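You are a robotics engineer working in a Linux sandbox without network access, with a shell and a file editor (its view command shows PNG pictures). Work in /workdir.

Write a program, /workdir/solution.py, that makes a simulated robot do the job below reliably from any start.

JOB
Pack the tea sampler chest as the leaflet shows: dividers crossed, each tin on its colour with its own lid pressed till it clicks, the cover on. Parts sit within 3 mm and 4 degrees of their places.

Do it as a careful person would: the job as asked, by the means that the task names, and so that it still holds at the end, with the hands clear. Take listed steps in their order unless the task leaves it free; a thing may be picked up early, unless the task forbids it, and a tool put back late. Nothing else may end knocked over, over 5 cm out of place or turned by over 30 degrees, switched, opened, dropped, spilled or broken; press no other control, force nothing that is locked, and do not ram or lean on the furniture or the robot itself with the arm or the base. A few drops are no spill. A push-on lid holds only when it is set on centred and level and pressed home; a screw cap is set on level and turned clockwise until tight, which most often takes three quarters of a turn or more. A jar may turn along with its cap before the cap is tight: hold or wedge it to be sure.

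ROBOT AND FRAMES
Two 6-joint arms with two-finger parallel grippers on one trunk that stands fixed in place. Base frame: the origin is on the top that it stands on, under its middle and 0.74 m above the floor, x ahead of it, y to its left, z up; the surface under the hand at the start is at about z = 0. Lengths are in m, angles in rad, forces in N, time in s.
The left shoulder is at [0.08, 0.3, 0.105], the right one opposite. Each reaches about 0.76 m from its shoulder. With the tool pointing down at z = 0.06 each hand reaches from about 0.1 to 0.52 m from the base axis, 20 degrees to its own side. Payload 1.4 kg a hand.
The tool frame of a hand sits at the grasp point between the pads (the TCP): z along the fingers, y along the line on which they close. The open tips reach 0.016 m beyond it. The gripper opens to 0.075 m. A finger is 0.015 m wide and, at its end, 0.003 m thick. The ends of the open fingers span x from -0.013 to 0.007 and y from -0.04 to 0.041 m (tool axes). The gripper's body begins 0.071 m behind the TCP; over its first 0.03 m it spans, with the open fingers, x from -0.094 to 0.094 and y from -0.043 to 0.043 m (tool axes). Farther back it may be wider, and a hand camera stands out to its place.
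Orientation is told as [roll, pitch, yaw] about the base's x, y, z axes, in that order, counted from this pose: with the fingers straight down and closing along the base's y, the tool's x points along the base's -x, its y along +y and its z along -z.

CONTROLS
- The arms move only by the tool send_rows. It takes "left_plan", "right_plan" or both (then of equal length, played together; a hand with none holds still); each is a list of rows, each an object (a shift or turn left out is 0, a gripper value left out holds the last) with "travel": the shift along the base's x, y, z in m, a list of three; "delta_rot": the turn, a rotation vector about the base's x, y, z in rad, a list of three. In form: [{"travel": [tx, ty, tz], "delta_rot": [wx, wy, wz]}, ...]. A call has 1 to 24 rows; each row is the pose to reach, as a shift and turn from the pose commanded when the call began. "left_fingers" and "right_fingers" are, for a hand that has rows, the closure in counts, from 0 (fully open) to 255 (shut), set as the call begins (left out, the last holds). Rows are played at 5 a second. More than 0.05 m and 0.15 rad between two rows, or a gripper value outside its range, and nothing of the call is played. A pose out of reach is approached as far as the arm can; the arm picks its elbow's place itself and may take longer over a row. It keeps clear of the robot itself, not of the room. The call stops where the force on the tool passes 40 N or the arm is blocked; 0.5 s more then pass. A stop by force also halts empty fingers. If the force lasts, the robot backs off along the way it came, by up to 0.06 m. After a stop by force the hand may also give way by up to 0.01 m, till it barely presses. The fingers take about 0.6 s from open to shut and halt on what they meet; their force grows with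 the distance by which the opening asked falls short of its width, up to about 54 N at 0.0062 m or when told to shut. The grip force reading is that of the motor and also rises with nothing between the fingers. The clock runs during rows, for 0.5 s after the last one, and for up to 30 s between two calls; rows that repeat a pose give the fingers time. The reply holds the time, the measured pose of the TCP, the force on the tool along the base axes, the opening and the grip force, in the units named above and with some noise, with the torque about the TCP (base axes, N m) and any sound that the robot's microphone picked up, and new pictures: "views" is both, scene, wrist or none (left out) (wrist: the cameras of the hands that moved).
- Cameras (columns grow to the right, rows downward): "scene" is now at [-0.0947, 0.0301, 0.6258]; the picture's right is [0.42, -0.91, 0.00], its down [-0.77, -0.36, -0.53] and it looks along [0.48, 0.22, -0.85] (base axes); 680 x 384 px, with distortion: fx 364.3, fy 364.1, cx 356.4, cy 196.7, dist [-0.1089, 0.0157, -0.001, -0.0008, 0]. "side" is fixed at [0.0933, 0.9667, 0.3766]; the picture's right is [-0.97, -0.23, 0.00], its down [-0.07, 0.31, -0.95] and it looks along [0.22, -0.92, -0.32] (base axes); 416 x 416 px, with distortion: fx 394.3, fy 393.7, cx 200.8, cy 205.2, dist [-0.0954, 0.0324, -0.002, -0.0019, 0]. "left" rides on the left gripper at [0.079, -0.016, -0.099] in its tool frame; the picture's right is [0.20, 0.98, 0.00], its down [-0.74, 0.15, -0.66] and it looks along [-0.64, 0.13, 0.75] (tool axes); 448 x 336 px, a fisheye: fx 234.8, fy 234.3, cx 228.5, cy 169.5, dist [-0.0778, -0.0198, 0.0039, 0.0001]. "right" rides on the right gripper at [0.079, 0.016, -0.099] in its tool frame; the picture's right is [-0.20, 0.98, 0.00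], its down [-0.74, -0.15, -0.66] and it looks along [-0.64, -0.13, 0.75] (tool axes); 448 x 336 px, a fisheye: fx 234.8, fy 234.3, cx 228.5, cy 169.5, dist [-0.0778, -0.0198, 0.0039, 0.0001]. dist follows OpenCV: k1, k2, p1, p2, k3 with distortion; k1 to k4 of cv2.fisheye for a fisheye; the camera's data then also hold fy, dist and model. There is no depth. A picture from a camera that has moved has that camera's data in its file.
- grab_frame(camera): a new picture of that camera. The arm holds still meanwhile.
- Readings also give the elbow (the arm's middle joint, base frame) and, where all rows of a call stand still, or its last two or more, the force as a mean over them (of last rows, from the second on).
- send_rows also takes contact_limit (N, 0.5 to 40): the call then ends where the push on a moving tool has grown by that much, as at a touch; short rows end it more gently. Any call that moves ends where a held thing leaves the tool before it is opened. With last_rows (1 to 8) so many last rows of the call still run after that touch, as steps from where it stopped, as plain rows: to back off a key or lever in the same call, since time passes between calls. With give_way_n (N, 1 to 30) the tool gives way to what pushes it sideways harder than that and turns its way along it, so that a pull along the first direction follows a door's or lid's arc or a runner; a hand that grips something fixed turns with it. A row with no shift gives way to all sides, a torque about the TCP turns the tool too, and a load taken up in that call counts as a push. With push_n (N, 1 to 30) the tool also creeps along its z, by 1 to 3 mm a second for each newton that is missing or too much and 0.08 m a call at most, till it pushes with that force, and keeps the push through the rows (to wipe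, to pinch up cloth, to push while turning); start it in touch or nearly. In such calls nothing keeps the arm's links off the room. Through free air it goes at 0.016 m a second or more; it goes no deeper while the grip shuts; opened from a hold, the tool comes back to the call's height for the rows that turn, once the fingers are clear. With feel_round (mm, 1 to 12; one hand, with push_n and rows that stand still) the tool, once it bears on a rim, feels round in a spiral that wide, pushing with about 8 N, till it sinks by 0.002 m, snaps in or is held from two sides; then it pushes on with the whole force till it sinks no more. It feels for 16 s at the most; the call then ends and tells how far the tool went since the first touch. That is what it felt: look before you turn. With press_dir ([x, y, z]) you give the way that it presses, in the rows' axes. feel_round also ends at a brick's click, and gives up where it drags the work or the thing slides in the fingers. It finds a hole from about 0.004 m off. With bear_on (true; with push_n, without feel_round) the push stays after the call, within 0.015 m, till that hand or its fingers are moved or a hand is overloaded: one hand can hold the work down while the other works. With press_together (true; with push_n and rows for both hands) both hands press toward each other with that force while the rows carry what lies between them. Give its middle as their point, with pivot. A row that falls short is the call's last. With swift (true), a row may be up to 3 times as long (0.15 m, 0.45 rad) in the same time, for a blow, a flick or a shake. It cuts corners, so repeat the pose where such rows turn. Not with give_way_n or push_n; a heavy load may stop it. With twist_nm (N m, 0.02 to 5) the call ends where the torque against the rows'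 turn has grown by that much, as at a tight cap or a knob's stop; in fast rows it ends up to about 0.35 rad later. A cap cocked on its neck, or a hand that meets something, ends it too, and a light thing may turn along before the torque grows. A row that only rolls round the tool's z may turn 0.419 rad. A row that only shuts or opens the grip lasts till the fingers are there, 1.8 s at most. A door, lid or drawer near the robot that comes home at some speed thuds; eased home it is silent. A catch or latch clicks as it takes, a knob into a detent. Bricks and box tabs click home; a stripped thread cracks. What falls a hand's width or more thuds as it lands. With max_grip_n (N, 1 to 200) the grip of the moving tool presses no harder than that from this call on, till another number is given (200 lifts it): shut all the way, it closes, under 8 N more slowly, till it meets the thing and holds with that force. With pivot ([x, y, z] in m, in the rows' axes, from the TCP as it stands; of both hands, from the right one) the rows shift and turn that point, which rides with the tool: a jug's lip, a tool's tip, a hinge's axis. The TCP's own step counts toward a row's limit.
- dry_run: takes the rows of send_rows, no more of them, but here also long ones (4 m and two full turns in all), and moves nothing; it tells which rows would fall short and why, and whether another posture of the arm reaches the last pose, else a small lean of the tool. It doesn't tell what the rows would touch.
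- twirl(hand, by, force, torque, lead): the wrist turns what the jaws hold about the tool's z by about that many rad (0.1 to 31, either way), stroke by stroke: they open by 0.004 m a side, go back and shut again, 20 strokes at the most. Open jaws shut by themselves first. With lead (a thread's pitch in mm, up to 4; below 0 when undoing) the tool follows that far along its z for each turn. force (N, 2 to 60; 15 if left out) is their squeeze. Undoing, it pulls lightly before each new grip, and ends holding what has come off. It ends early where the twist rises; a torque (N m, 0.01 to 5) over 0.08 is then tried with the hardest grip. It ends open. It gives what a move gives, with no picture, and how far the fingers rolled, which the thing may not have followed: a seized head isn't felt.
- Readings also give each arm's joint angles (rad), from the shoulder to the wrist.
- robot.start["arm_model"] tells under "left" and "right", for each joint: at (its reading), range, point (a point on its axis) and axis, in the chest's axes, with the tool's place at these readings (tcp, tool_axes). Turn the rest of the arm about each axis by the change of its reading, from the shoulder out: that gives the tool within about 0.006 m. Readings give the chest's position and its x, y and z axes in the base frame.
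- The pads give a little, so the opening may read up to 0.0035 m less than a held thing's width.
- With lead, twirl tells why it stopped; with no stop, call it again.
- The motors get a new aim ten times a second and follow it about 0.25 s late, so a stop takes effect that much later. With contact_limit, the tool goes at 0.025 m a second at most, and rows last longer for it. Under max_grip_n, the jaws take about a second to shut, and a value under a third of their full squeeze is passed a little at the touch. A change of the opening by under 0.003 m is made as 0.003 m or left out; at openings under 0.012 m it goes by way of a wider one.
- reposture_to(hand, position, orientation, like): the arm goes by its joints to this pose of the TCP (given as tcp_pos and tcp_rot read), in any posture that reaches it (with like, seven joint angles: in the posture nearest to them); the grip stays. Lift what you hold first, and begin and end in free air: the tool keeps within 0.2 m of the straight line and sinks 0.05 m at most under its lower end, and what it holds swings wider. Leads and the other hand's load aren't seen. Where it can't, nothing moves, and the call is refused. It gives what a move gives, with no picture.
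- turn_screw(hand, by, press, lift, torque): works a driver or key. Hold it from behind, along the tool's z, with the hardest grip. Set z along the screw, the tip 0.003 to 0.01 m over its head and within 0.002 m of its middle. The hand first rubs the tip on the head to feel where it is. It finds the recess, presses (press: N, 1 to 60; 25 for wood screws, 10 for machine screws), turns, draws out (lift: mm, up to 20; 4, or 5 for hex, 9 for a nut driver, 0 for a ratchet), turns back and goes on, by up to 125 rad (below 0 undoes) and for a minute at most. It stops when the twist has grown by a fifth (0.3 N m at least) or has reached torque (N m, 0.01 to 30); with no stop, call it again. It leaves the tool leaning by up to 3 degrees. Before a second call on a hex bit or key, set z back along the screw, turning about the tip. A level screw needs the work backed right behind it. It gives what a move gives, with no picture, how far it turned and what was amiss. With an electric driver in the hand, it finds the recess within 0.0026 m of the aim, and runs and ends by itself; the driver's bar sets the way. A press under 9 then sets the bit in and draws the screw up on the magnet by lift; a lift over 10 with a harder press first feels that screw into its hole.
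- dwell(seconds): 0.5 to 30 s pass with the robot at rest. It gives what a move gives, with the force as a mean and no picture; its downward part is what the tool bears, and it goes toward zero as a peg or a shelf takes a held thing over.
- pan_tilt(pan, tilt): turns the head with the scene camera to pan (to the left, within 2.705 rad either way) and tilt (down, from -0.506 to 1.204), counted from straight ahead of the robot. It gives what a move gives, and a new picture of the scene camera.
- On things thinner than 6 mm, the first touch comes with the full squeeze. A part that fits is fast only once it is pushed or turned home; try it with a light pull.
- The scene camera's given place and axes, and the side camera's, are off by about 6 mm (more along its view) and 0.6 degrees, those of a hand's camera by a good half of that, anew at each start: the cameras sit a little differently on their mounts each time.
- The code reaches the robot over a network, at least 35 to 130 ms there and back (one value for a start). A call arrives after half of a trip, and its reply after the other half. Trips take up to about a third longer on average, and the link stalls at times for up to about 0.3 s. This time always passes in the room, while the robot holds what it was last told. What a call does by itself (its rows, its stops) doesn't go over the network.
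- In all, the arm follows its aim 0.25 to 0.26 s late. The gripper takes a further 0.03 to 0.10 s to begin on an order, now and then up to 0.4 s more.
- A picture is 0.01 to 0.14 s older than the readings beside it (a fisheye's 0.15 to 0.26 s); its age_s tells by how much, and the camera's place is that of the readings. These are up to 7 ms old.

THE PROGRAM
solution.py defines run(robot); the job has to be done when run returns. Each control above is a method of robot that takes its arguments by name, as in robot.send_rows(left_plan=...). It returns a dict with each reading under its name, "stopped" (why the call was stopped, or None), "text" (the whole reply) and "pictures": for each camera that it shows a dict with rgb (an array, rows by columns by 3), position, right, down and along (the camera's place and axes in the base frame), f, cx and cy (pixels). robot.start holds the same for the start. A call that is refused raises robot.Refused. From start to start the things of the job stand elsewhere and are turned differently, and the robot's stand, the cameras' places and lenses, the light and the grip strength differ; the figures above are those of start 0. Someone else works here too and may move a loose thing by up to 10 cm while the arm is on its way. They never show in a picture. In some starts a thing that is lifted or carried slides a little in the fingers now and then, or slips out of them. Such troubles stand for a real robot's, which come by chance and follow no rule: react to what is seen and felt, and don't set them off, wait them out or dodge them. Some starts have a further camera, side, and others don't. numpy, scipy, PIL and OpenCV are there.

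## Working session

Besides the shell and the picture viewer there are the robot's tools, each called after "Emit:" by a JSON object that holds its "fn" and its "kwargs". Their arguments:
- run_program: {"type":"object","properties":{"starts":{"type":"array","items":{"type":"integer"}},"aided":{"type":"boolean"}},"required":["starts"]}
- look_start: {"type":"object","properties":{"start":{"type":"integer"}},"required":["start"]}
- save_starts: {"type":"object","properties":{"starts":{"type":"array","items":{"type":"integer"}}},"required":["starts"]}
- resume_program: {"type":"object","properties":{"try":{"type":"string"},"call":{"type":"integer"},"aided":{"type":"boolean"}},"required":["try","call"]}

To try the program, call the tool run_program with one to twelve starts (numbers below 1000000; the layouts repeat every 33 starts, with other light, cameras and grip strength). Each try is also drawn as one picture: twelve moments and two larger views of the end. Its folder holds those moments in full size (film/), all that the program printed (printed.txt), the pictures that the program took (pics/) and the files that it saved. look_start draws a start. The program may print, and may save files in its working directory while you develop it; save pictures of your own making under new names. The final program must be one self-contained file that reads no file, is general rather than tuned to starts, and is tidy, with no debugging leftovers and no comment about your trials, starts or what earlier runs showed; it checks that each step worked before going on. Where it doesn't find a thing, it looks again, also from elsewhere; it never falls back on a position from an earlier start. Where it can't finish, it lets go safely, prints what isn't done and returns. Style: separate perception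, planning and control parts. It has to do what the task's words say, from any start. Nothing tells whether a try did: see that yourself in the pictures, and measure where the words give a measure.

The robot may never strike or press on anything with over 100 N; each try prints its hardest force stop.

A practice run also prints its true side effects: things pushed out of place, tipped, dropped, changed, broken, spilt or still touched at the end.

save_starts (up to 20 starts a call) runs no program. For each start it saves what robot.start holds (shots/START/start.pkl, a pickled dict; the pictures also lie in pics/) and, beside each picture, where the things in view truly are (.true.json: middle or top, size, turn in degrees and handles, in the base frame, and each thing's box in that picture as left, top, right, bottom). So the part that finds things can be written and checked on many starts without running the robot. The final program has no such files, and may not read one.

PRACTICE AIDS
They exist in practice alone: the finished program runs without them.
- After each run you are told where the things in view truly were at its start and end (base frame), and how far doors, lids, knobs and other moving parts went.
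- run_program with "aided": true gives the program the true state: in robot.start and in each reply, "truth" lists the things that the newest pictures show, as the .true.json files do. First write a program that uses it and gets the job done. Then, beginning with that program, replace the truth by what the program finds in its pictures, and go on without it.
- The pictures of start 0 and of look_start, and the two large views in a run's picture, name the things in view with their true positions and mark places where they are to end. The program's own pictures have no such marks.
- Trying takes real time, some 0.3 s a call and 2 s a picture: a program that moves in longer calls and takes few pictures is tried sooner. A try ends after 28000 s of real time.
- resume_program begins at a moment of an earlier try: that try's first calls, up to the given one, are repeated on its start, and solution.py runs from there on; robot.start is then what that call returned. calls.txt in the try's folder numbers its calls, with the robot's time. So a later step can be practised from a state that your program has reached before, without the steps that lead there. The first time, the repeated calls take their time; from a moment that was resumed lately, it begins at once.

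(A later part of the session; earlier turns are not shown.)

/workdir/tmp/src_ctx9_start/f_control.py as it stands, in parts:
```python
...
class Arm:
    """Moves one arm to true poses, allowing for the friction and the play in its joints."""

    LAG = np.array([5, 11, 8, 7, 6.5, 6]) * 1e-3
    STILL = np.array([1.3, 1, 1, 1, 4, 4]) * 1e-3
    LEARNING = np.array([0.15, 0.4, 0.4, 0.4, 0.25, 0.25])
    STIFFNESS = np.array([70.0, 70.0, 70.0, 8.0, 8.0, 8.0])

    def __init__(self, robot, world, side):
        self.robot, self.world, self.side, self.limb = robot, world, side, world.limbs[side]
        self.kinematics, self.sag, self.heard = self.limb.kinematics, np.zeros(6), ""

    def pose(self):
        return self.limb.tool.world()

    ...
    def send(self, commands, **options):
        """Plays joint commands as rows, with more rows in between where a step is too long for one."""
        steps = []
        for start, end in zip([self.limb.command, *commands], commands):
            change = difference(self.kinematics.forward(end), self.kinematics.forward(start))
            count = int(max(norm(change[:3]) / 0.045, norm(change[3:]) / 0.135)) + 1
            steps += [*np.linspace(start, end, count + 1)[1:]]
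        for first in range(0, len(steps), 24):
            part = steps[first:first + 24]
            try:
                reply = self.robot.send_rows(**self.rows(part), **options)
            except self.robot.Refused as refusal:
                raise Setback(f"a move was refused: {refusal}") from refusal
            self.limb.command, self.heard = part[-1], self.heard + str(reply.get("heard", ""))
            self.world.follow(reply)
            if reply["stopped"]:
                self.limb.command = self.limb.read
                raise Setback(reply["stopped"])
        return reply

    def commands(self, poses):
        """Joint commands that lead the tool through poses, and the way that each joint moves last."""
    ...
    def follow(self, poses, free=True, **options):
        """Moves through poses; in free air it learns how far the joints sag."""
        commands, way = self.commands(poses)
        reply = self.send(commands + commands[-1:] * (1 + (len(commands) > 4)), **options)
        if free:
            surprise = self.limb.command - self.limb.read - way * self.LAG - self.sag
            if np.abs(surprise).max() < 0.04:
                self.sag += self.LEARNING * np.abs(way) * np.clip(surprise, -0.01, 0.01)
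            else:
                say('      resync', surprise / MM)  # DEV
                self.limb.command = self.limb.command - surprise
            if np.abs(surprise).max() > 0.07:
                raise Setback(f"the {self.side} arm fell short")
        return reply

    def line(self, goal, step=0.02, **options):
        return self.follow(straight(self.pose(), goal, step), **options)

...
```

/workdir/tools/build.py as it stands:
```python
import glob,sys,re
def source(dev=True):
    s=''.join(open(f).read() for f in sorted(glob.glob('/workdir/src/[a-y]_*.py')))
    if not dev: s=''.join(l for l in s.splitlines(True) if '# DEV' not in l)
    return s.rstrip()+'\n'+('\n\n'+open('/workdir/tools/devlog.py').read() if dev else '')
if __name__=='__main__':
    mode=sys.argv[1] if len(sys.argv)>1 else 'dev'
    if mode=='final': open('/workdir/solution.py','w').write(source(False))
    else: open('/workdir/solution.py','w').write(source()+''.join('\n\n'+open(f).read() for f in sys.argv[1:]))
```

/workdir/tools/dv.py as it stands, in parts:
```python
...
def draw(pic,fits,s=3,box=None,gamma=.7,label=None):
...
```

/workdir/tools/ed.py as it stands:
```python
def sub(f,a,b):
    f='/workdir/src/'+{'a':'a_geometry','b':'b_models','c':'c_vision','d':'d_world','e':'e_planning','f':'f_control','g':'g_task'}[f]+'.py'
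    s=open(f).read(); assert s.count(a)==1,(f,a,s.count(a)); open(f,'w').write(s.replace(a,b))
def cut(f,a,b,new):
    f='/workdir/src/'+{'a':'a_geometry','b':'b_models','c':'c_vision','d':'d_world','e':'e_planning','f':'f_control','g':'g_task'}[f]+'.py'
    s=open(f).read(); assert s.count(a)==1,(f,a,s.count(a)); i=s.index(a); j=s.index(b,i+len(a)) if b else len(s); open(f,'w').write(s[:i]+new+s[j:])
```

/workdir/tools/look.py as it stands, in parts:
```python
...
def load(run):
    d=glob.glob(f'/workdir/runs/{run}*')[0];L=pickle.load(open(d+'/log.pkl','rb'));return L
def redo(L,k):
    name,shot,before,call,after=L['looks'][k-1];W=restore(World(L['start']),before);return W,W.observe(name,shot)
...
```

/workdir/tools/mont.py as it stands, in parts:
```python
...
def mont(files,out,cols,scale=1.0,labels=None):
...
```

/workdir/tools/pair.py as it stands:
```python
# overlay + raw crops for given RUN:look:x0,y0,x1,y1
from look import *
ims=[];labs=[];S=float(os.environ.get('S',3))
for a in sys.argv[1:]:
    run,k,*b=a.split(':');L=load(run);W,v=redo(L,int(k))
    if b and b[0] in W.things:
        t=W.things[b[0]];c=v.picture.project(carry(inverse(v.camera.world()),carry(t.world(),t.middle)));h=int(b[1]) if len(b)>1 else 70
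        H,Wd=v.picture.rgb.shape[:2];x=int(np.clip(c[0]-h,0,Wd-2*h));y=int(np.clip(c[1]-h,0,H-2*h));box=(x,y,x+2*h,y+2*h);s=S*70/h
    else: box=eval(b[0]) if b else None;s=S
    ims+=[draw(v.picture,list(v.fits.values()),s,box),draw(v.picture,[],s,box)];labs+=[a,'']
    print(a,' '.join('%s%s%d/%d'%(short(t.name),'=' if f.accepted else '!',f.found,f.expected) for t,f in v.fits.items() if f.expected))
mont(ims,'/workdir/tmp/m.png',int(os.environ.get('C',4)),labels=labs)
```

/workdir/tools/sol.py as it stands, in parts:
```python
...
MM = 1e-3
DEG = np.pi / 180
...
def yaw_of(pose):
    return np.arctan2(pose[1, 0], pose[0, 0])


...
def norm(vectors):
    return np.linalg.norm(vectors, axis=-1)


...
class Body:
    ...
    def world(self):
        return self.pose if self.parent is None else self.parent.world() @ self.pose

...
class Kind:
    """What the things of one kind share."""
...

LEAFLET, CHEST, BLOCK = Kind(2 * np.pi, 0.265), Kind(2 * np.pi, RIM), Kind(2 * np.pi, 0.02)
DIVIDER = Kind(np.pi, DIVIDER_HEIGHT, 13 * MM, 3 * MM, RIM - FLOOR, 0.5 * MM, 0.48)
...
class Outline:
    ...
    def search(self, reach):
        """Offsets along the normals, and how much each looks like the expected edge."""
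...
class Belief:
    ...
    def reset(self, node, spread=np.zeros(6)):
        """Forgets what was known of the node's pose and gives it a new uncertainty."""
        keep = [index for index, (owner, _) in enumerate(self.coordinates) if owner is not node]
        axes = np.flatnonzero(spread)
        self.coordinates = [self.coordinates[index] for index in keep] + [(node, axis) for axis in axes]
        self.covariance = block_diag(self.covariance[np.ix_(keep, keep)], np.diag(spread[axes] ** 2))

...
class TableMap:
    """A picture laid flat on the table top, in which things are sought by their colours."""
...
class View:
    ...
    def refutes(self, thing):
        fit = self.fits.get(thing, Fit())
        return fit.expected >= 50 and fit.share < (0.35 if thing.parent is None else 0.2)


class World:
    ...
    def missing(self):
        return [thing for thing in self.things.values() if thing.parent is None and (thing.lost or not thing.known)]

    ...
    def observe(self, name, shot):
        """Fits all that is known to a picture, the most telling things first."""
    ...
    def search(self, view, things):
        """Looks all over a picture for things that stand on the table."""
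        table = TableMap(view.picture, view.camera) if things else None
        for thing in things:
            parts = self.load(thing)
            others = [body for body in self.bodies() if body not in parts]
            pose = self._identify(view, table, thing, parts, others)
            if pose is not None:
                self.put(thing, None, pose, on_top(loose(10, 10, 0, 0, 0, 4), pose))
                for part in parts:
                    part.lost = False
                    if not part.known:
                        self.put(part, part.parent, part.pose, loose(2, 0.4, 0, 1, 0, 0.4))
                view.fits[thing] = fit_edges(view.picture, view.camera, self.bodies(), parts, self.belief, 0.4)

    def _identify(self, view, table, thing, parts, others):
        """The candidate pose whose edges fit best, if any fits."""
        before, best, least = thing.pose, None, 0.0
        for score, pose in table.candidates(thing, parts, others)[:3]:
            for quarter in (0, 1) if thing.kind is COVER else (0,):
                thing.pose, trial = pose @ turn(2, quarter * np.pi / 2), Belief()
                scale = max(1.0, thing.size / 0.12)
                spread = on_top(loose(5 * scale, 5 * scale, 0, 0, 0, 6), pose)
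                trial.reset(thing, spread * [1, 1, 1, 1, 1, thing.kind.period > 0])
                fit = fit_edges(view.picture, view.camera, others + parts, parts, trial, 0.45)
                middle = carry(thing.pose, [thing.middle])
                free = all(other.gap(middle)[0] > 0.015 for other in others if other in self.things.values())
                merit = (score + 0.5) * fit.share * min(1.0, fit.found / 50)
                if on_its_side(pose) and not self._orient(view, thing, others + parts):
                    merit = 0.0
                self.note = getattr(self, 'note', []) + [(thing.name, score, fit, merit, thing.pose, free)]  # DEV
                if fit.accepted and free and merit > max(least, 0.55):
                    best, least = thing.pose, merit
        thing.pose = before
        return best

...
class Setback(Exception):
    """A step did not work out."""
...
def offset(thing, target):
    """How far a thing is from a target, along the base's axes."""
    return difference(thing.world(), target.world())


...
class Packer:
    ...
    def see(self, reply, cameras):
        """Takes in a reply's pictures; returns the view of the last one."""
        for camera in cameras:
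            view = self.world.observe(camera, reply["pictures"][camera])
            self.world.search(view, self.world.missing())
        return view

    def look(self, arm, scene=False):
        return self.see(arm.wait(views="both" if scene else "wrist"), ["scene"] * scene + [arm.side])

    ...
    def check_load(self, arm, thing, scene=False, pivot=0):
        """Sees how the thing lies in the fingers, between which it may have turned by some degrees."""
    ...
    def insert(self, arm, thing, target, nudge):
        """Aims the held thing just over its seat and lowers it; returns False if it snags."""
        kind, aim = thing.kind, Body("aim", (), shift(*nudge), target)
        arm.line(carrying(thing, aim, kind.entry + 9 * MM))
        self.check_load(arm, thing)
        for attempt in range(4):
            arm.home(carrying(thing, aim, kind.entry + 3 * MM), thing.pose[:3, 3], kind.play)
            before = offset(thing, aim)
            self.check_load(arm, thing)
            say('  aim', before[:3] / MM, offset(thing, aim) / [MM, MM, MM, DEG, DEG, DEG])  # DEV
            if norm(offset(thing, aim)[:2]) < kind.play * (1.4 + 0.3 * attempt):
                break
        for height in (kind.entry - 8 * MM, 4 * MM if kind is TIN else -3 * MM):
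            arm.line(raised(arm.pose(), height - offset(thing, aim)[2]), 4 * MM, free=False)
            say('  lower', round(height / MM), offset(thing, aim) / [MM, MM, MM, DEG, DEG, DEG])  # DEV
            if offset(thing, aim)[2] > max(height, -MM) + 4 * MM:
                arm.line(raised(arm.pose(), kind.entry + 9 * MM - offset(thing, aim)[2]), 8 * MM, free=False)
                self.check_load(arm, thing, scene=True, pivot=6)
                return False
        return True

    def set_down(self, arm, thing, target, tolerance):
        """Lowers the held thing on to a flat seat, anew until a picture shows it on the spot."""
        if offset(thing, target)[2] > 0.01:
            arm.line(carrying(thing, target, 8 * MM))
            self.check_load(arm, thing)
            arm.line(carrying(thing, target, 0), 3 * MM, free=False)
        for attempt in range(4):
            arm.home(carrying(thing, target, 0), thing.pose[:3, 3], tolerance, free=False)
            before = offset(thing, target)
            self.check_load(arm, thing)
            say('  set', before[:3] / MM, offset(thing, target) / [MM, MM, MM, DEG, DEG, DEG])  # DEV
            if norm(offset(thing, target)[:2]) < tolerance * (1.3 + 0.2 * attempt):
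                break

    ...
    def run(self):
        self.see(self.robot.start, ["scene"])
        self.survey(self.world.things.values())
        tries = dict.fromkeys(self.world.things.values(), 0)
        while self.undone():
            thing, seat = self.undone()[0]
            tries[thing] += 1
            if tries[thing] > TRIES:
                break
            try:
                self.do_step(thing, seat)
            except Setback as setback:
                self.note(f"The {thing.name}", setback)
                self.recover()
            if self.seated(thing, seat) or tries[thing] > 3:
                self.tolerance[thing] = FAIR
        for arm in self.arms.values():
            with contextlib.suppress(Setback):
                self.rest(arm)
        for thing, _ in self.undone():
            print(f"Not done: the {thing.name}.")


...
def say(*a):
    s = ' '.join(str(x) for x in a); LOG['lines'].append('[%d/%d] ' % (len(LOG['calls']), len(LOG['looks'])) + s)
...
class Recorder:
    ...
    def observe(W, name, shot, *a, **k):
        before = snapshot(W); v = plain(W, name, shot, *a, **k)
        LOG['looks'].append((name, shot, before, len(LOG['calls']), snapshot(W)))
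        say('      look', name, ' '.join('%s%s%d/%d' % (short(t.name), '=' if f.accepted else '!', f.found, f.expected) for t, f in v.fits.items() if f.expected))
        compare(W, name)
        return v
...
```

View /workdir/tmp/m.png

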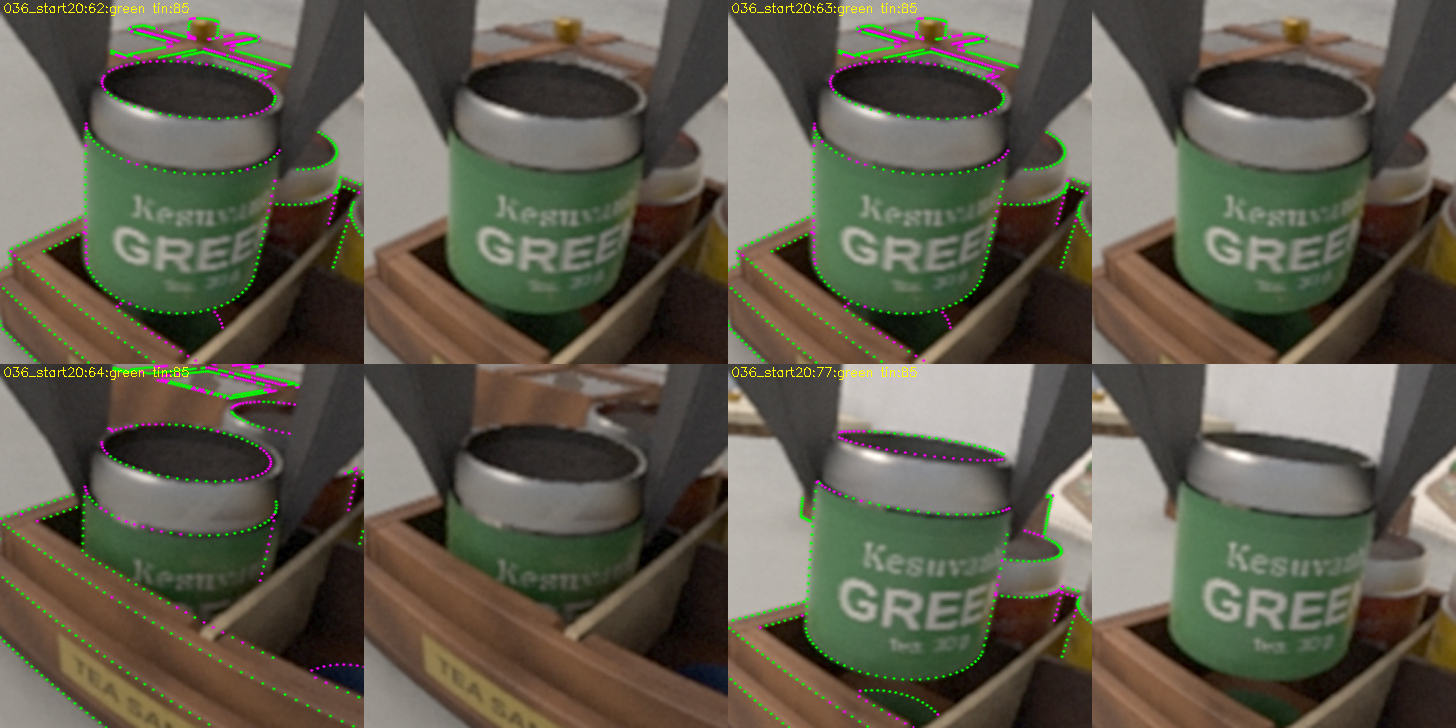

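```bash
cd /workdir; cat > tmp/ed4.py <<'E'
import sys; sys.path.insert(0,'tools')
from ed import *
sub('g','''            before = offset(thing, target)
            self.check_load(arm, thing)
            say('  set',''','''            before = offset(thing, target)  # DEV
            self.look(arm)
            say('  set',''')
sub('g','''            before = offset(thing, aim)
''','''            before = offset(thing, aim)  # DEV
''')
cut('f','''        if free:
            surprise''','''        return reply

    def line''','''        if free:
            self.learn(self.limb.command - self.limb.read - way * self.LAG - self.sag, np.abs(way))
''')
sub('f','''    def line(self''','''    def learn(self, surprise, moved):
        """A small surprise is put down to sag. The rest means that the robot holds another command than was meant."""
        if np.abs(surprise).max() < 0.04:
            sag = self.sag + self.LEARNING * moved * np.clip(surprise, -0.01, 0.01)
            self.sag = np.clip(sag, -self.MOST_SAG, self.MOST_SAG)
            self.limb.command = self.limb.command - (sag - self.sag)
        else:
            say('      resync', surprise / MM)  # DEV
            self.limb.command = self.limb.command - surprise
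        if np.abs(surprise).max() > 0.07:
            raise Setback(f"the {self.side} arm fell short")

    def line(self''')
sub('f','''    STIFFNESS =''','''    MOST_SAG = np.array([3, 7, 7, 7, 3, 3]) * 1e-3
    STIFFNESS =''')
sub('d','''        table = TableMap(view.picture, view.camera) if things else None
''','''        things = [thing for thing in things if view.camera.world()[2, 3] > 1.5 * thing.middle[2] + 0.02]
        table = TableMap(view.picture, view.camera) if things else None
''')
sub('d','''"""Looks all over a picture for things that stand on the table."""''','''"""Looks all over a picture for things that stand on the table, if the camera looks down on them."""''')
E
python3 tmp/ed4.py; sed -n '/def follow/,/def line/p' src/f_control.py; cd tools; S=1 C=2 python3 pair.py "036_start53:7" "036_start53:8" "036_start86:7"
```

```text
    def follow(self, poses, free=True, **options):
        """Moves through poses; in free air it learns how far the joints sag."""
        commands, way = self.commands(poses)
        reply = self.send(commands + commands[-1:] * (1 + (len(commands) > 4)), **options)
        if free:
            self.learn(self.limb.command - self.limb.read - way * self.LAG - self.sag, np.abs(way))
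        return reply

    def learn(self, surprise, moved):
        """A small surprise is put down to sag. The rest means that the robot holds another command than was meant."""
        if np.abs(surprise).max() < 0.04:
            sag = self.sag + self.LEARNING * moved * np.clip(surprise, -0.01, 0.01)
            self.sag = np.clip(sag, -self.MOST_SAG, self.MOST_SAG)
            self.limb.command = self.limb.command - (sag - self.sag)
        else:
            say('      resync', surprise / MM)  # DEV
            self.limb.command = self.limb.command - surprise
        if np.abs(surprise).max() > 0.07:
            raise Setback(f"the {self.side} arm fell short")

    def line(self, goal, step=0.02, **options):
036_start53:7 che=102/126 dd!32/74 bt=98/118 blo=77/99 pd=30/49 bl=41/49
036_start53:8 che=496/552 cov=600/680 dd=88/124 blo=96/106 pd=17/31 rt=92/109 gt=110/122 yt=119/123 bt=116/124 yl=84/89 bl=91/92 gl=90/90 rl=86/91
036_start86:7 che=103/121 dd!33/74 bt=103/114 blo=79/97 pd=32/58 bl=43/50
```

View /workdir/tmp/m.png

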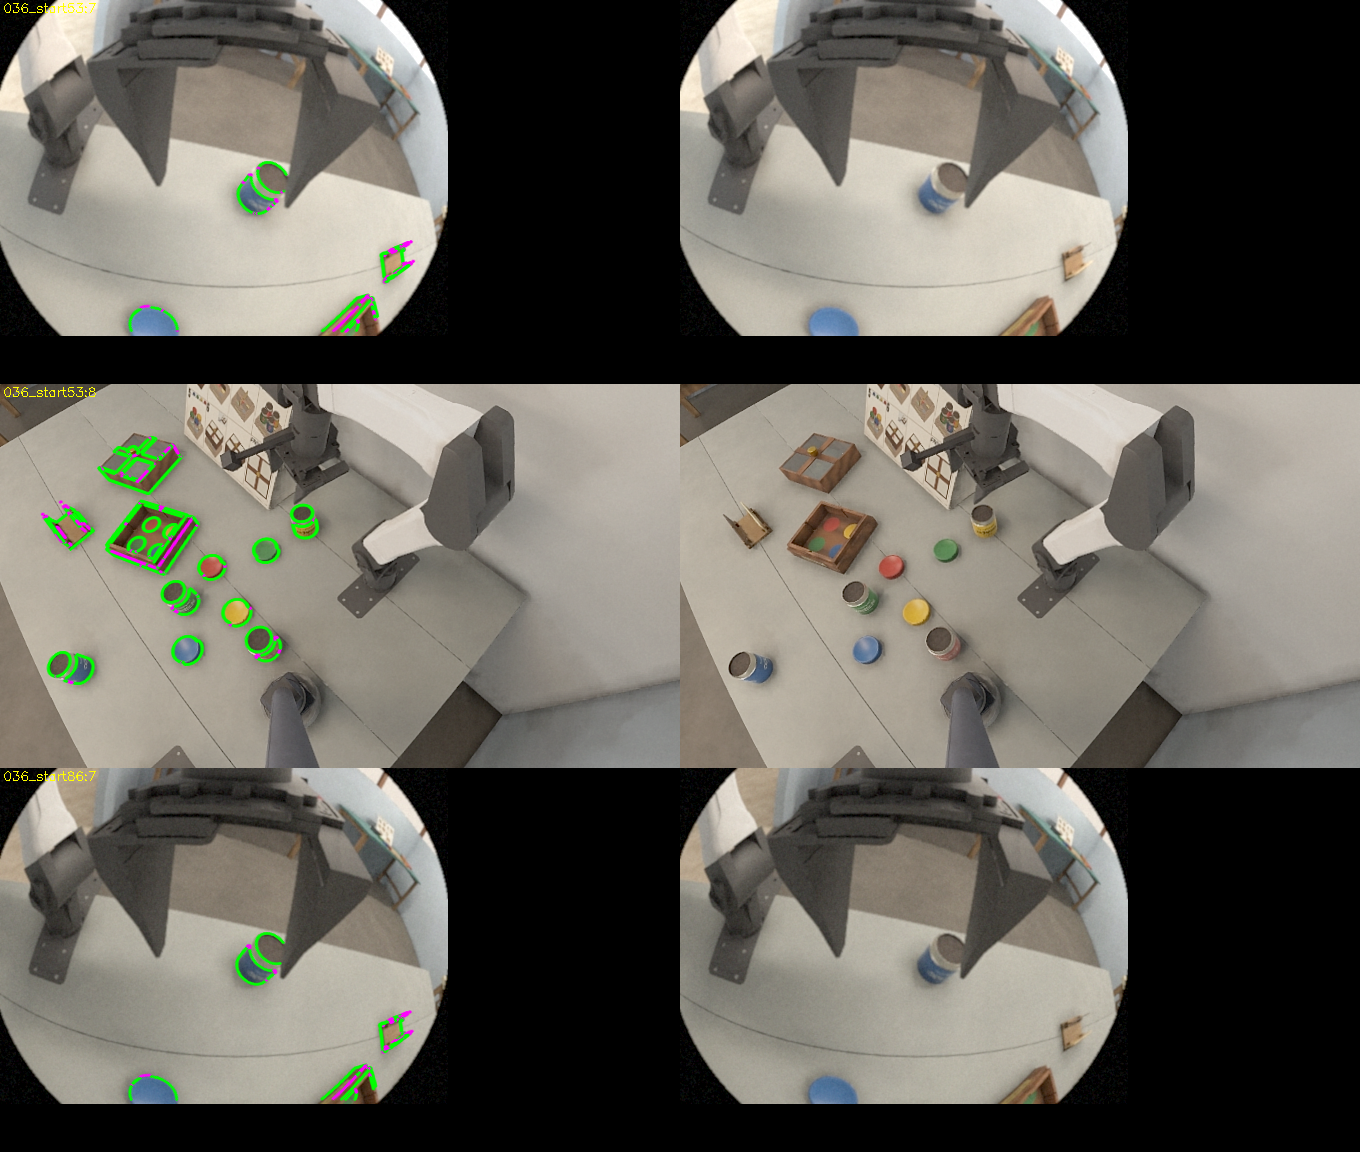

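```bash
cd /workdir; cat tools/look.py | head -30; cat > tmp/t13.py <<'E'
import sys; sys.path[:0]=['tools','tmp']
from look import *
for run in sys.argv[1:]:
    L=load(run)
    for k,l in enumerate(L['looks'][:16]):
        if l[0]!='scene': continue
        W,v=redo(L,k);t=W.things['leaflet'];t.known=False;W.belief.reset(t);W.note=[]
        W.search(v,[t])
        print(run,k,t.known,[('%.2f'%s,'%d/%d'%(f.found,f.expected),'m%.2f'%m,np.round(p[:2,3]*1e3),round(yaw_of(p)/DEG),fr) for n,s,f,m,p,fr in W.note])
E
python3 tmp/t13.py 036_start20 036_start53 036_start86
```

```text
import sys; sys.path[:0]=['/workdir/tools','/workdir/tmp']
from dv import *
def load(run):
    d=glob.glob(f'/workdir/runs/{run}*')[0];L=pickle.load(open(d+'/log.pkl','rb'));return L
def redo(L,k):
    name,shot,before,call,after=L['looks'][k-1];W=restore(World(L['start']),before);return W,W.observe(name,shot)
if __name__=='__main__':
    L=load(sys.argv[1]);ims=[];S=float(os.environ.get('S',1.5));box=eval(os.environ.get('BOX','None'))
    for k in map(int,sys.argv[2:]):
        W,v=redo(L,k);ims.append(draw(v.picture,[] if os.environ.get('RAW') else list(v.fits.values()),S,box if v.picture.fisheye else eval(os.environ.get('SBOX','(140,0,588,336)'))))
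        print(k,' '.join('%s%s%d/%d'%(short(t.name),'=' if f.accepted else '!',f.found,f.expected) for t,f in v.fits.items() if f.expected))
    mont(ims,'/workdir/tmp/m.png',int(os.environ.get('C',3)),labels=sys.argv[2:])
036_start20 0 False []
036_start20 1 False [('0.24', '5/131', 'm0.00', array([ 519., -163.]), -120, True), ('0.24', '6/179', 'm0.00', array([540.,  35.]), -80, True), ('0.20', '9/188', 'm0.01', array([375.,  10.]), -150, True)]
036_start20 3 False [('0.19', '4/60', 'm0.00', array([358., -92.]), -140, True), ('0.12', '9/107', 'm0.01', array([460., -21.]), 0, True), ('0.12', '2/34', 'm0.00', array([ 208., -125.]), -40, True)]
036_start20 5 False [('0.15', '2/47', 'm0.00', array([ 472., -366.]), -30, True), ('0.11', '0/31', 'm0.00', array([595.,  -6.]), -10, True)]
036_start20 7 False []
036_start20 8 True [('0.23', '7/138', 'm0.01', array([ 529., -133.]), -130, True), ('0.22', '18/161', 'm0.03', array([ 475., -168.]), -130, True), ('0.15', '47/47', 'm0.60', array([ 593., -349.]), 179, True)]
036_start20 9 False [('0.32', '64/128', 'm0.42', array([ 592., -349.]), 179, True), ('0.29', '64/128', 'm0.40', array([ 591., -348.]), 179, True), ('0.21', '63/128', 'm0.35', array([ 590., -348.]), 179, True)]
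036_start20 14 False []
036_start53 0 False []
036_start53 1 False [('0.27', '14/179', 'm0.02', array([625., -33.]), -20, True), ('0.24', '8/173', 'm0.01', array([510., -15.]), -20, True), ('0.22', '17/196', 'm0.02', array([393.,  15.]), -150, True)]
036_start53 3 False [('0.17', '3/58', 'm0.00', array([370., -88.]), -140, True), ('0.14', '18/50', 'm0.08', array([ 276., -128.]), -110, True)]
036_start53 5 False [('0.18', '3/55', 'm0.00', array([ 432., -325.]), -30, True), ('0.14', '42/102', 'm0.22', array([ 505., -355.]), 180, True)]
036_start53 7 False [('0.13', '0/37', 'm0.00', array([207., 296.]), -80, True), ('0.11', '2/24', 'm0.00', array([486., 181.]), 20, True)]
036_start53 8 True [('0.21', '8/152', 'm0.01', array([ 479., -180.]), -130, True), ('0.20', '11/66', 'm0.03', array([ 357., -288.]), -30, True), ('0.12', '47/50', 'm0.56', array([ 597., -347.]), 179, True)]
036_start53 9 False [('0.34', '65/140', 'm0.39', array([ 596., -346.]), 179, True), ('0.29', '64/140', 'm0.36', array([ 596., -347.]), 179, True), ('0.21', '9/174', 'm0.01', array([ 500., -149.]), -130, True)]
036_start86 0 False []
036_start86 1 False [('0.24', '13/139', 'm0.02', array([ 478., -157.]), -130, True), ('0.21', '8/106', 'm0.01', array([ 512., -159.]), -110, True), ('0.20', '7/99', 'm0.01', array([ 493., -210.]), -100, True)]
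036_start86 3 False [('0.18', '4/40', 'm0.01', array([330., -77.]), -130, True), ('0.16', '3/57', 'm0.00', array([ 387., -174.]), 20, True), ('0.15', '7/65', 'm0.01', array([307., -94.]), 50, True)]
036_start86 5 False [('0.11', '1/55', 'm0.00', array([ 594., -326.]), -140, True), ('0.11', '16/105', 'm0.03', array([428.,  83.]), 10, True)]
036_start86 7 False [('0.11', '4/21', 'm0.01', array([510., 182.]), 20, True)]
036_start86 9 False [('0.20', '1/19', 'm0.00', array([ 461., -196.]), 170, True), ('0.15', '13/92', 'm0.03', array([ 409., -412.]), -60, True)]
036_start86 11 False [('0.14', '10/86', 'm0.02', array([456.,  46.]), -10, True), ('0.13', '7/95', 'm0.01', array([322.,  57.]), 0, True), ('0.12', '21/104', 'm0.05', array([529.,  80.]), 20, True)]
036_start86 13 False [('0.24', '4/32', 'm0.01', array([503., 106.]), 170, True), ('0.22', '1/71', 'm0.00', array([366.,  -5.]), -130, True), ('0.20', '0/110', 'm0.00', array([297.,   3.]), -100, True)]
036_start86 14 False [('0.34', '73/148', 'm0.42', array([ 592., -353.]), -179, True), ('0.33', '75/148', 'm0.42', array([ 593., -353.]), -179, True), ('0.25', '2/117', 'm0.00', array([541.,  39.]), -70, True)]
```

```bash
cd /workdir; cat > tmp/ed5.py <<'E'
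import sys; sys.path.insert(0,'tools')
from ed import *
sub('b','''LEAFLET, CHEST, BLOCK = Kind(2 * np.pi, 0.265), Kind''','''LEAFLET, CHEST, BLOCK = Kind(2 * np.pi, 0.265, plain=0.35), Kind''')
sub('d','''fit.share < (0.35 if thing.parent is None else 0.2)''','''fit.share < (0.6 * thing.kind.plain if thing.parent is None else 0.2)''')
sub('d','''        before, best, least = thing.pose, None, 0.0''','''        before, best, least = thing.pose, None, 0.95 * thing.kind.plain''')
sub('d','''parts, trial, 0.45)''','''parts, trial, 0.78 * thing.kind.plain)''')
sub('d','''merit > max(least, 0.55):''','''merit > least:''')
E
python3 tmp/ed5.py; cat > tmp/t14.py <<'E'
import sys; sys.path[:0]=['tools','tmp']
from look import *
for d in sorted(sum((glob.glob('runs/%s*'%r) for r in sys.argv[1:]),[])):
    run=d.split('/')[1];L=load(run);tr=L['start']['truth'];tr=tr if isinstance(tr,list) else tr['things']
    T=[t for t in tr if t['name']=='leaflet']
    if not T: continue
    T=T[0];out=[]
    for k,l in list(enumerate(L['looks'][:9],1)):
        if l[0]!='scene': continue
        W,v=redo(L,k);t=W.things['leaflet'];t.known=False;W.belief.reset(t);W.note=[]
        W.search(v,[t])
        ok=lambda p:norm(p[:2,3]-T['centre'][:2])<.025
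        out.append('%.2f/%.2f'%(max([m for n,s,f,m,p,fr in W.note if ok(p)]+[0]),max([m for n,s,f,m,p,fr in W.note if not ok(p)]+[0])))
        if len(out)==3: break
    print(run,*out,flush=True)
E
(python3 tmp/t14.py 035 036 > tmp/o1.txt &  python3 tmp/t14.py 027 > tmp/o2.txt; wait); cat tmp/o1.txt tmp/o2.txt
```

```text
035_start49 0.57/0.02 0.84/0.00 0.61/0.20
035_start66 0.63/0.04 0.76/0.04 0.73/0.02
035_start67 0.00/0.03 0.92/0.04 0.93/0.00
035_start68 0.74/0.03 0.92/0.10 0.96/0.00
035_start69 0.00/0.22 0.96/0.00 0.96/0.00
035_start70 0.00/0.03 0.83/0.00 0.66/0.02
035_start71 0.80/0.04 0.94/0.00 0.91/0.00
035_start72 0.84/0.48 0.92/0.15 0.86/0.00
035_start73 0.00/0.11 0.81/0.13 0.77/0.01
035_start75 0.92/0.03 0.96/0.00 0.93/0.00
035_start76 0.00/0.01 0.69/0.36 0.00/0.16
035_start78 0.00/0.48 0.89/0.05 0.84/0.04
036_start20 0.00/0.01 0.54/0.04 0.00/0.00
036_start53 0.00/0.02 0.36/0.02 0.00/0.01
036_start86 0.00/0.02 0.46/0.00 0.00/0.00
027_start40 0.00/0.11 0.86/0.01 0.86/0.05
027_start49 0.57/0.02 0.82/0.00 0.89/0.00
027_start52 0.00/0.06 0.74/0.03 0.77/0.03
027_start53 0.00/0.02 0.33/0.02 0.00/0.11
027_start54 0.90/0.04 0.86/0.00 0.83/0.02
027_start56 0.93/0.43 0.87/0.00 0.82/0.07
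027_start57 0.00/0.13 0.78/0.06 0.82/0.33
027_start58 0.95/0.01 0.93/0.00 0.00/0.15
027_start59 0.00/0.05 0.91/0.00 0.98/0.00
027_start60 0.57/0.00 0.88/0.00 0.90/0.00
027_start62 0.00/0.04 0.85/0.08 0.64/0.02
027_start74 0.67/0.06 0.86/0.21 0.78/0.00
```

```bash
cd /workdir; cat > tmp/t15.py <<'E'
import sys; sys.path[:0]=['tools','tmp']
from look import *
ims=[]
for run,k in (('036_start86',15),('036_start86',2),('035_start78',1),('035_start72',1)):
    L=load(run);W,v=redo(L,k);t=W.things['leaflet'];t.known=False;W.belief.reset(t);W.note=[]
    W.search(v,[t]);n=sorted(W.note,key=lambda n:-n[3])[int(run=='035_start72')];print(run,k,n[1],n[2].found,n[2].expected,n[4][:2,3])
    ims.append(draw(v.picture,[n[2]],1.1,None))
mont(ims,'tmp/m.png',2)
E
python3 tmp/t15.py
```

```text
036_start86 15 0.3844986725538734 76.0 148.25 [ 0.59 -0.35]
036_start86 2 0.35515010755296167 80.75 149.5 [ 0.59 -0.35]
035_start78 1 0.2851850431438532 53.5 87.5 [0.64 0.22]
035_start72 1 0.3810827703602054 64.5 118.25 [0.6 0.1]
```

View /workdir/tmp/m.png

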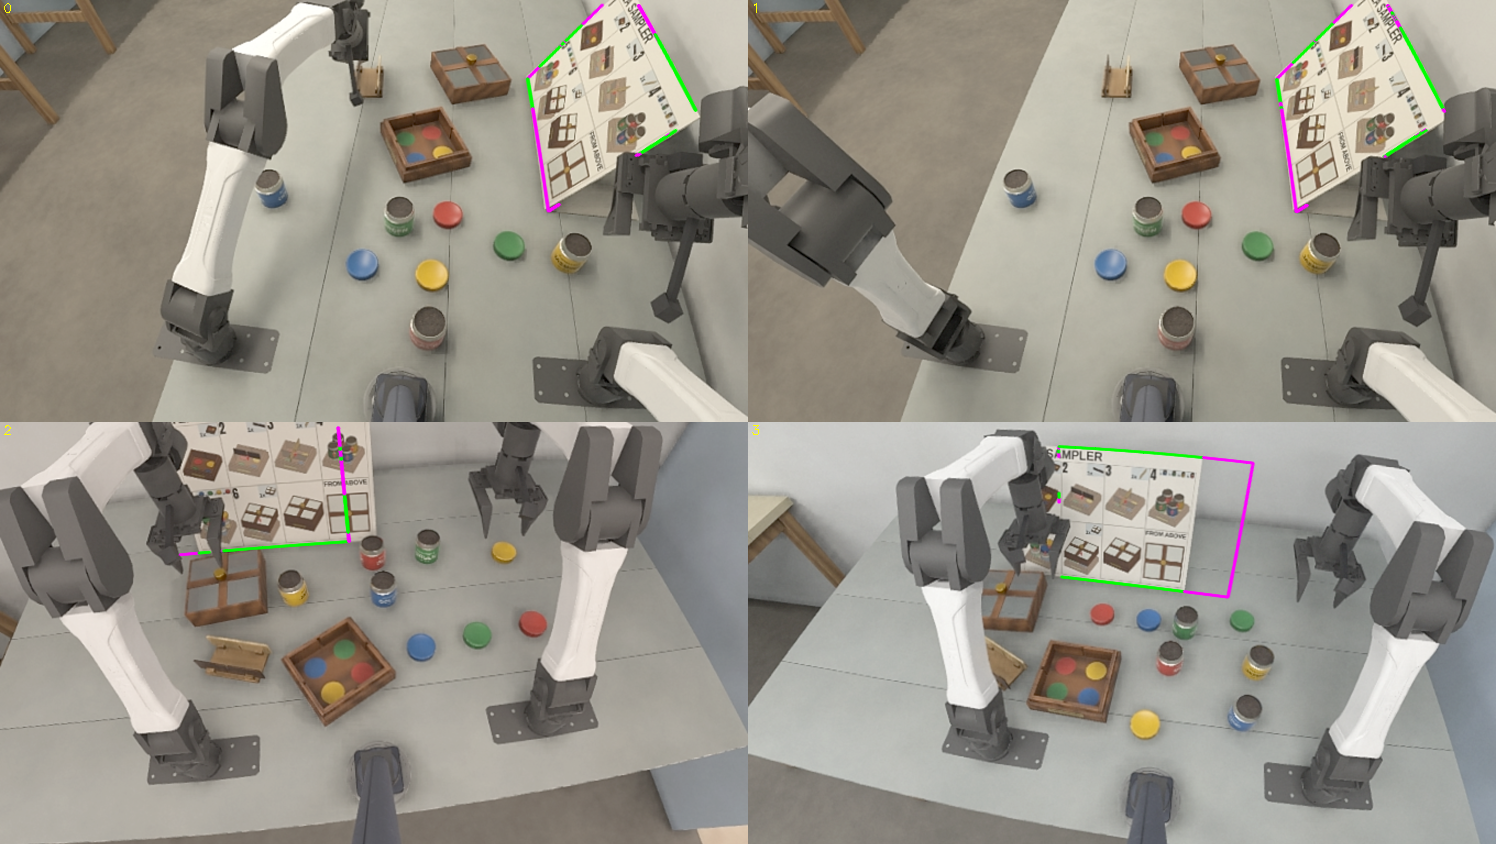

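```bash
cd /workdir; cat > tmp/ed6.py <<'E'
import sys; sys.path.insert(0,'tools')
from ed import *
sub('g','''        self.see(self.robot.start, ["scene"])
''','''        # The arms hide too much of the leaflet at first.
        view = self.world.observe("scene", self.robot.start["pictures"]["scene"])
        self.world.search(view, [thing for thing in self.world.missing() if thing.kind is not LEAFLET])
''')
E
python3 tmp/ed6.py; python3 tools/build.py; python3 -c "import solution"
```

```text
(no output)
```

Emit:
{"fn": "run_program", "kwargs": {"starts": [53,86,119,152], "aided": true}}

```text
start 53: the program ran to its end; ended at 835 s after 575 calls; force stops 0; side effects: none; picture: runs/037_start53/film.png
truly, at the start (base frame, m): sampler chest middle [0.517, -0.004, 0.021], turned -156.0 degrees; dark divider middle [0.722, 0.171, 0.025], turned -175.0 degrees; pale divider middle [0.726, 0.119, 0.025], turned -175.0 degrees; red tea tin middle [0.116, -0.032, 0.029], turned 168.0 degrees; yellow tea tin middle [0.273, -0.276, 0.029], turned -27.0 degrees; green tea tin middle [0.317, 0.031, 0.029], turned 164.0 degrees; blue tea tin middle [0.354, 0.281, 0.029], turned -76.0 degrees; chest cover middle [0.768, -0.101, 0.035], turned -158.0 degrees; red tin lid middle [0.345, -0.058, 0.008], turned 16.0 degrees; yellow tin lid middle [0.216, -0.035, 0.008], turned -33.0 degrees; green tin lid middle [0.289, -0.171, 0.008], turned -51.0 degrees; blue tin lid middle [0.224, 0.086, 0.008], turned -2.0 degrees; leaflet middle [0.588, -0.346, 0.133], turned 179.0 degrees; divider block middle [0.724, 0.145, 0.01], turned -175.0 degrees
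truly, at the end (base frame, m): sampler chest middle [0.517, -0.004, 0.021], turned -156.0 degrees; dark divider middle [0.517, -0.004, 0.025], turned -156.0 degrees; pale divider middle [0.517, -0.004, 0.025], turned 114.0 degrees; red tea tin middle [0.558, -0.018, 0.037], turned 118.0 degrees; yellow tea tin middle [0.499, -0.046, 0.037], turned 12.0 degrees; green tea tin middle [0.533, 0.038, 0.037], turned 130.0 degrees; blue tea tin middle [0.473, 0.011, 0.037], turned -96.0 degrees; chest cover middle [0.518, -0.003, 0.065], turned -155.0 degrees; red tin lid middle [0.559, -0.018, 0.064], turned 40.0 degrees; yellow tin lid middle [0.499, -0.046, 0.063], turned -24.0 degrees; green tin lid middle [0.533, 0.038, 0.063], turned -55.0 degrees; blue tin lid middle [0.473, 0.011, 0.063], turned 23.0 degrees; leaflet middle [0.588, -0.346, 0.133], turned 179.0 degrees
The green tin: a pose is out of the left arm's reach.
tins off r 0.9 y 0.8 g 1.5 b 1.6
calls 574 looks 195 cpu 80 t 834.6

start 86: the program ran to its end; ended at 273 s after 187 calls; force stops 0; side effects: none; picture: runs/037_start86/film.png
truly, at the start (base frame, m): sampler chest middle [0.517, -0.004, 0.021], turned -156.0 degrees; dark divider middle [0.722, 0.171, 0.025], turned -175.0 degrees; pale divider middle [0.726, 0.119, 0.025], turned -175.0 degrees; red tea tin middle [0.116, -0.032, 0.029], turned 168.0 degrees; yellow tea tin middle [0.273, -0.276, 0.029], turned -27.0 degrees; green tea tin middle [0.317, 0.031, 0.029], turned 164.0 degrees; blue tea tin middle [0.354, 0.281, 0.029], turned -76.0 degrees; chest cover middle [0.768, -0.101, 0.035], turned -158.0 degrees; red tin lid middle [0.345, -0.058, 0.008], turned 16.0 degrees; yellow tin lid middle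 [0.216, -0.035, 0.008], turned -33.0 degrees; green tin lid middle [0.289, -0.171, 0.008], turned -51.0 degrees; blue tin lid middle [0.224, 0.086, 0.008], turned -2.0 degrees; leaflet middle [0.588, -0.346, 0.133], turned 179.0 degrees; divider block middle [0.724, 0.145, 0.01], turned -175.0 degrees
truly, at the end (base frame, m): sampler chest middle [0.513, 0.0, 0.021], turned -156.0 degrees; dark divider middle [0.528, 0.007, 0.043], turned -156.0 degrees; pale divider middle [0.726, 0.12, 0.025], turned -174.0 degrees; red tea tin middle [0.116, -0.032, 0.029], turned 168.0 degrees; yellow tea tin middle [0.273, -0.276, 0.029], turned -27.0 degrees; green tea tin middle [0.317, 0.031, 0.029], turned 164.0 degrees; blue tea tin middle [0.354, 0.281, 0.029], turned -76.0 degrees; chest cover middle [0.768, -0.101, 0.035], turned -158.0 degrees; red tin lid middle [0.345, -0.058, 0.008], turned 16.0 degrees; yellow tin lid middle [0.216, -0.035, 0.008], turned -33.0 degrees; green tin lid middle [0.289, -0.171, 0.008], turned -51.0 degrees; blue tin lid middle [0.224, 0.086, 0.008], turned -2.0 degrees; leaflet middle [0.588, -0.346, 0.133], turned 179.0 degrees
The dark divider: a pose is out of the left arm's reach.
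The dark divider: it does not go in.
Freeing the left hand: there is no place to leave it.
Freeing the left hand: there is no place to leave it.
Freeing the left hand: there is no place to leave it.
The dark divider: no arm can move it.
The dark divider: no arm can move it.
The dark divider: no arm can move it.
The dark divider: no arm can move it.
The dark divider: no arm can move it.
The dark divider: no arm can move it.
The dark divider: no arm can move it.
Not done: the dark divider.
Not done: the pale divider.
Not done: the red tin.
Not done: the yellow tin.
Not done: the green tin.
Not done: the blue tin.
Not done: the red lid.
Not done: the yellow lid.
Not done: the green lid.
Not done: the blue lid.
Not done: the cover.
tins off r 214.8 y 279.7 g 321.6 b 256.7
calls 186 looks 57 cpu 24 t 273.1

start 119: the program ran to its end; ended at 749 s after 495 calls; force stops 0; side effects: none; picture: runs/037_start119/film.png
truly, at the start (base frame, m): sampler chest middle [0.517, -0.004, 0.021], turned -156.0 degrees; dark divider middle [0.722, 0.171, 0.025], turned -175.0 degrees; pale divider middle [0.726, 0.119, 0.025], turned -175.0 degrees; red tea tin middle [0.116, -0.032, 0.029], turned 168.0 degrees; yellow tea tin middle [0.273, -0.276, 0.029], turned -27.0 degrees; green tea tin middle [0.317, 0.031, 0.029], turned 164.0 degrees; blue tea tin middle [0.354, 0.281, 0.029], turned -76.0 degrees; chest cover middle [0.768, -0.101, 0.035], turned -158.0 degrees; red tin lid middle [0.345, -0.058, 0.008], turned 16.0 degrees; yellow tin lid middle [0.216, -0.035, 0.008], turned -33.0 degrees; green tin lid middle [0.289, -0.171, 0.008], turned -51.0 degrees; blue tin lid middle [0.224, 0.086, 0.008], turned -2.0 degrees; leaflet middle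 [0.588, -0.346, 0.133], turned 179.0 degrees; divider block middle [0.724, 0.145, 0.01], turned -175.0 degrees
truly, at the end (base frame, m): sampler chest middle [0.514, -0.001, 0.021], turned -155.0 degrees; dark divider middle [0.514, 0.0, 0.025], turned -155.0 degrees; pale divider middle [0.514, -0.001, 0.025], turned 114.0 degrees; red tea tin middle [0.556, -0.015, 0.037], turned 118.0 degrees; yellow tea tin middle [0.497, -0.043, 0.037], turned 25.0 degrees; green tea tin middle [0.531, 0.041, 0.037], turned 173.0 degrees; blue tea tin middle [0.471, 0.014, 0.037], turned -97.0 degrees; chest cover middle [0.515, 0.001, 0.065], turned -155.0 degrees; red tin lid middle [0.556, -0.015, 0.063], turned 40.0 degrees; yellow tin lid middle [0.497, -0.043, 0.063], turned -24.0 degrees; green tin lid middle [0.531, 0.041, 0.063], turned -11.0 degrees; blue tin lid middle [0.471, 0.014, 0.063], turned 22.0 degrees; leaflet middle [0.588, -0.346, 0.133], turned 179.0 degrees
tins off r 0.7 y 0.4 g 0.4 b 1.0
calls 494 looks 163 cpu 61 t 748.8

start 152: the program ran to its end; ended at 1587 s after 1198 calls; force stops 0; side effects: none; picture: runs/037_start152/film.png
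truly, at the start (base frame, m): sampler chest middle [0.517, -0.004, 0.021], turned -156.0 degrees; dark divider middle [0.722, 0.171, 0.025], turned -175.0 degrees; pale divider middle [0.726, 0.119, 0.025], turned -175.0 degrees; red tea tin middle [0.116, -0.032, 0.029], turned 168.0 degrees; yellow tea tin middle [0.273, -0.276, 0.029], turned -27.0 degrees; green tea tin middle [0.317, 0.031, 0.029], turned 164.0 degrees; blue tea tin middle [0.354, 0.281, 0.029], turned -76.0 degrees; chest cover middle [0.768, -0.101, 0.035], turned -158.0 degrees; red tin lid middle [0.345, -0.058, 0.008], turned 16.0 degrees; yellow tin lid middle [0.216, -0.035, 0.008], turned -33.0 degrees; green tin lid middle [0.289, -0.171, 0.008], turned -51.0 degrees; blue tin lid middle [0.224, 0.086, 0.008], turned -2.0 degrees; leaflet middle [0.588, -0.346, 0.133], turned 179.0 degrees; divider block middle [0.724, 0.145, 0.01], turned -175.0 degrees
truly, at the end (base frame, m): sampler chest middle [0.516, -0.001, 0.021], turned -157.0 degrees; dark divider middle [0.516, -0.001, 0.025], turned -157.0 degrees; pale divider middle [0.516, -0.001, 0.025], turned 113.0 degrees; red tea tin middle [0.558, -0.017, 0.037], turned 117.0 degrees; yellow tea tin middle [0.497, -0.043, 0.037], turned 26.0 degrees; green tea tin middle [0.535, 0.04, 0.037], turned 173.0 degrees; blue tea tin middle [0.473, 0.016, 0.037], turned -98.0 degrees; chest cover middle [0.515, 0.0, 0.065], turned -157.0 degrees; red tin lid middle [0.558, -0.017, 0.063], turned 39.0 degrees; yellow tin lid middle [0.497, -0.043, 0.063], turned -26.0 degrees; green tin lid middle [0.535, 0.04, 0.063], turned -11.0 degrees; blue tin lid middle [0.473, 0.016, 0.063], turned 20.0 degrees; leaflet middle [0.588,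 -0.346, 0.133], turned 179.0 degrees
The dark divider: a pose is out of the left arm's reach.
The dark divider: it does not go in.
The dark divider: it cannot be brought to its seat.
The dark divider: it does not go in.
The dark divider: it does not go in.
The cover: the fingers did not get round it.
tins off r 0.5 y 1.2 g 0.9 b 1.7
calls 1197 looks 378 cpu 136 t 1586.6
```

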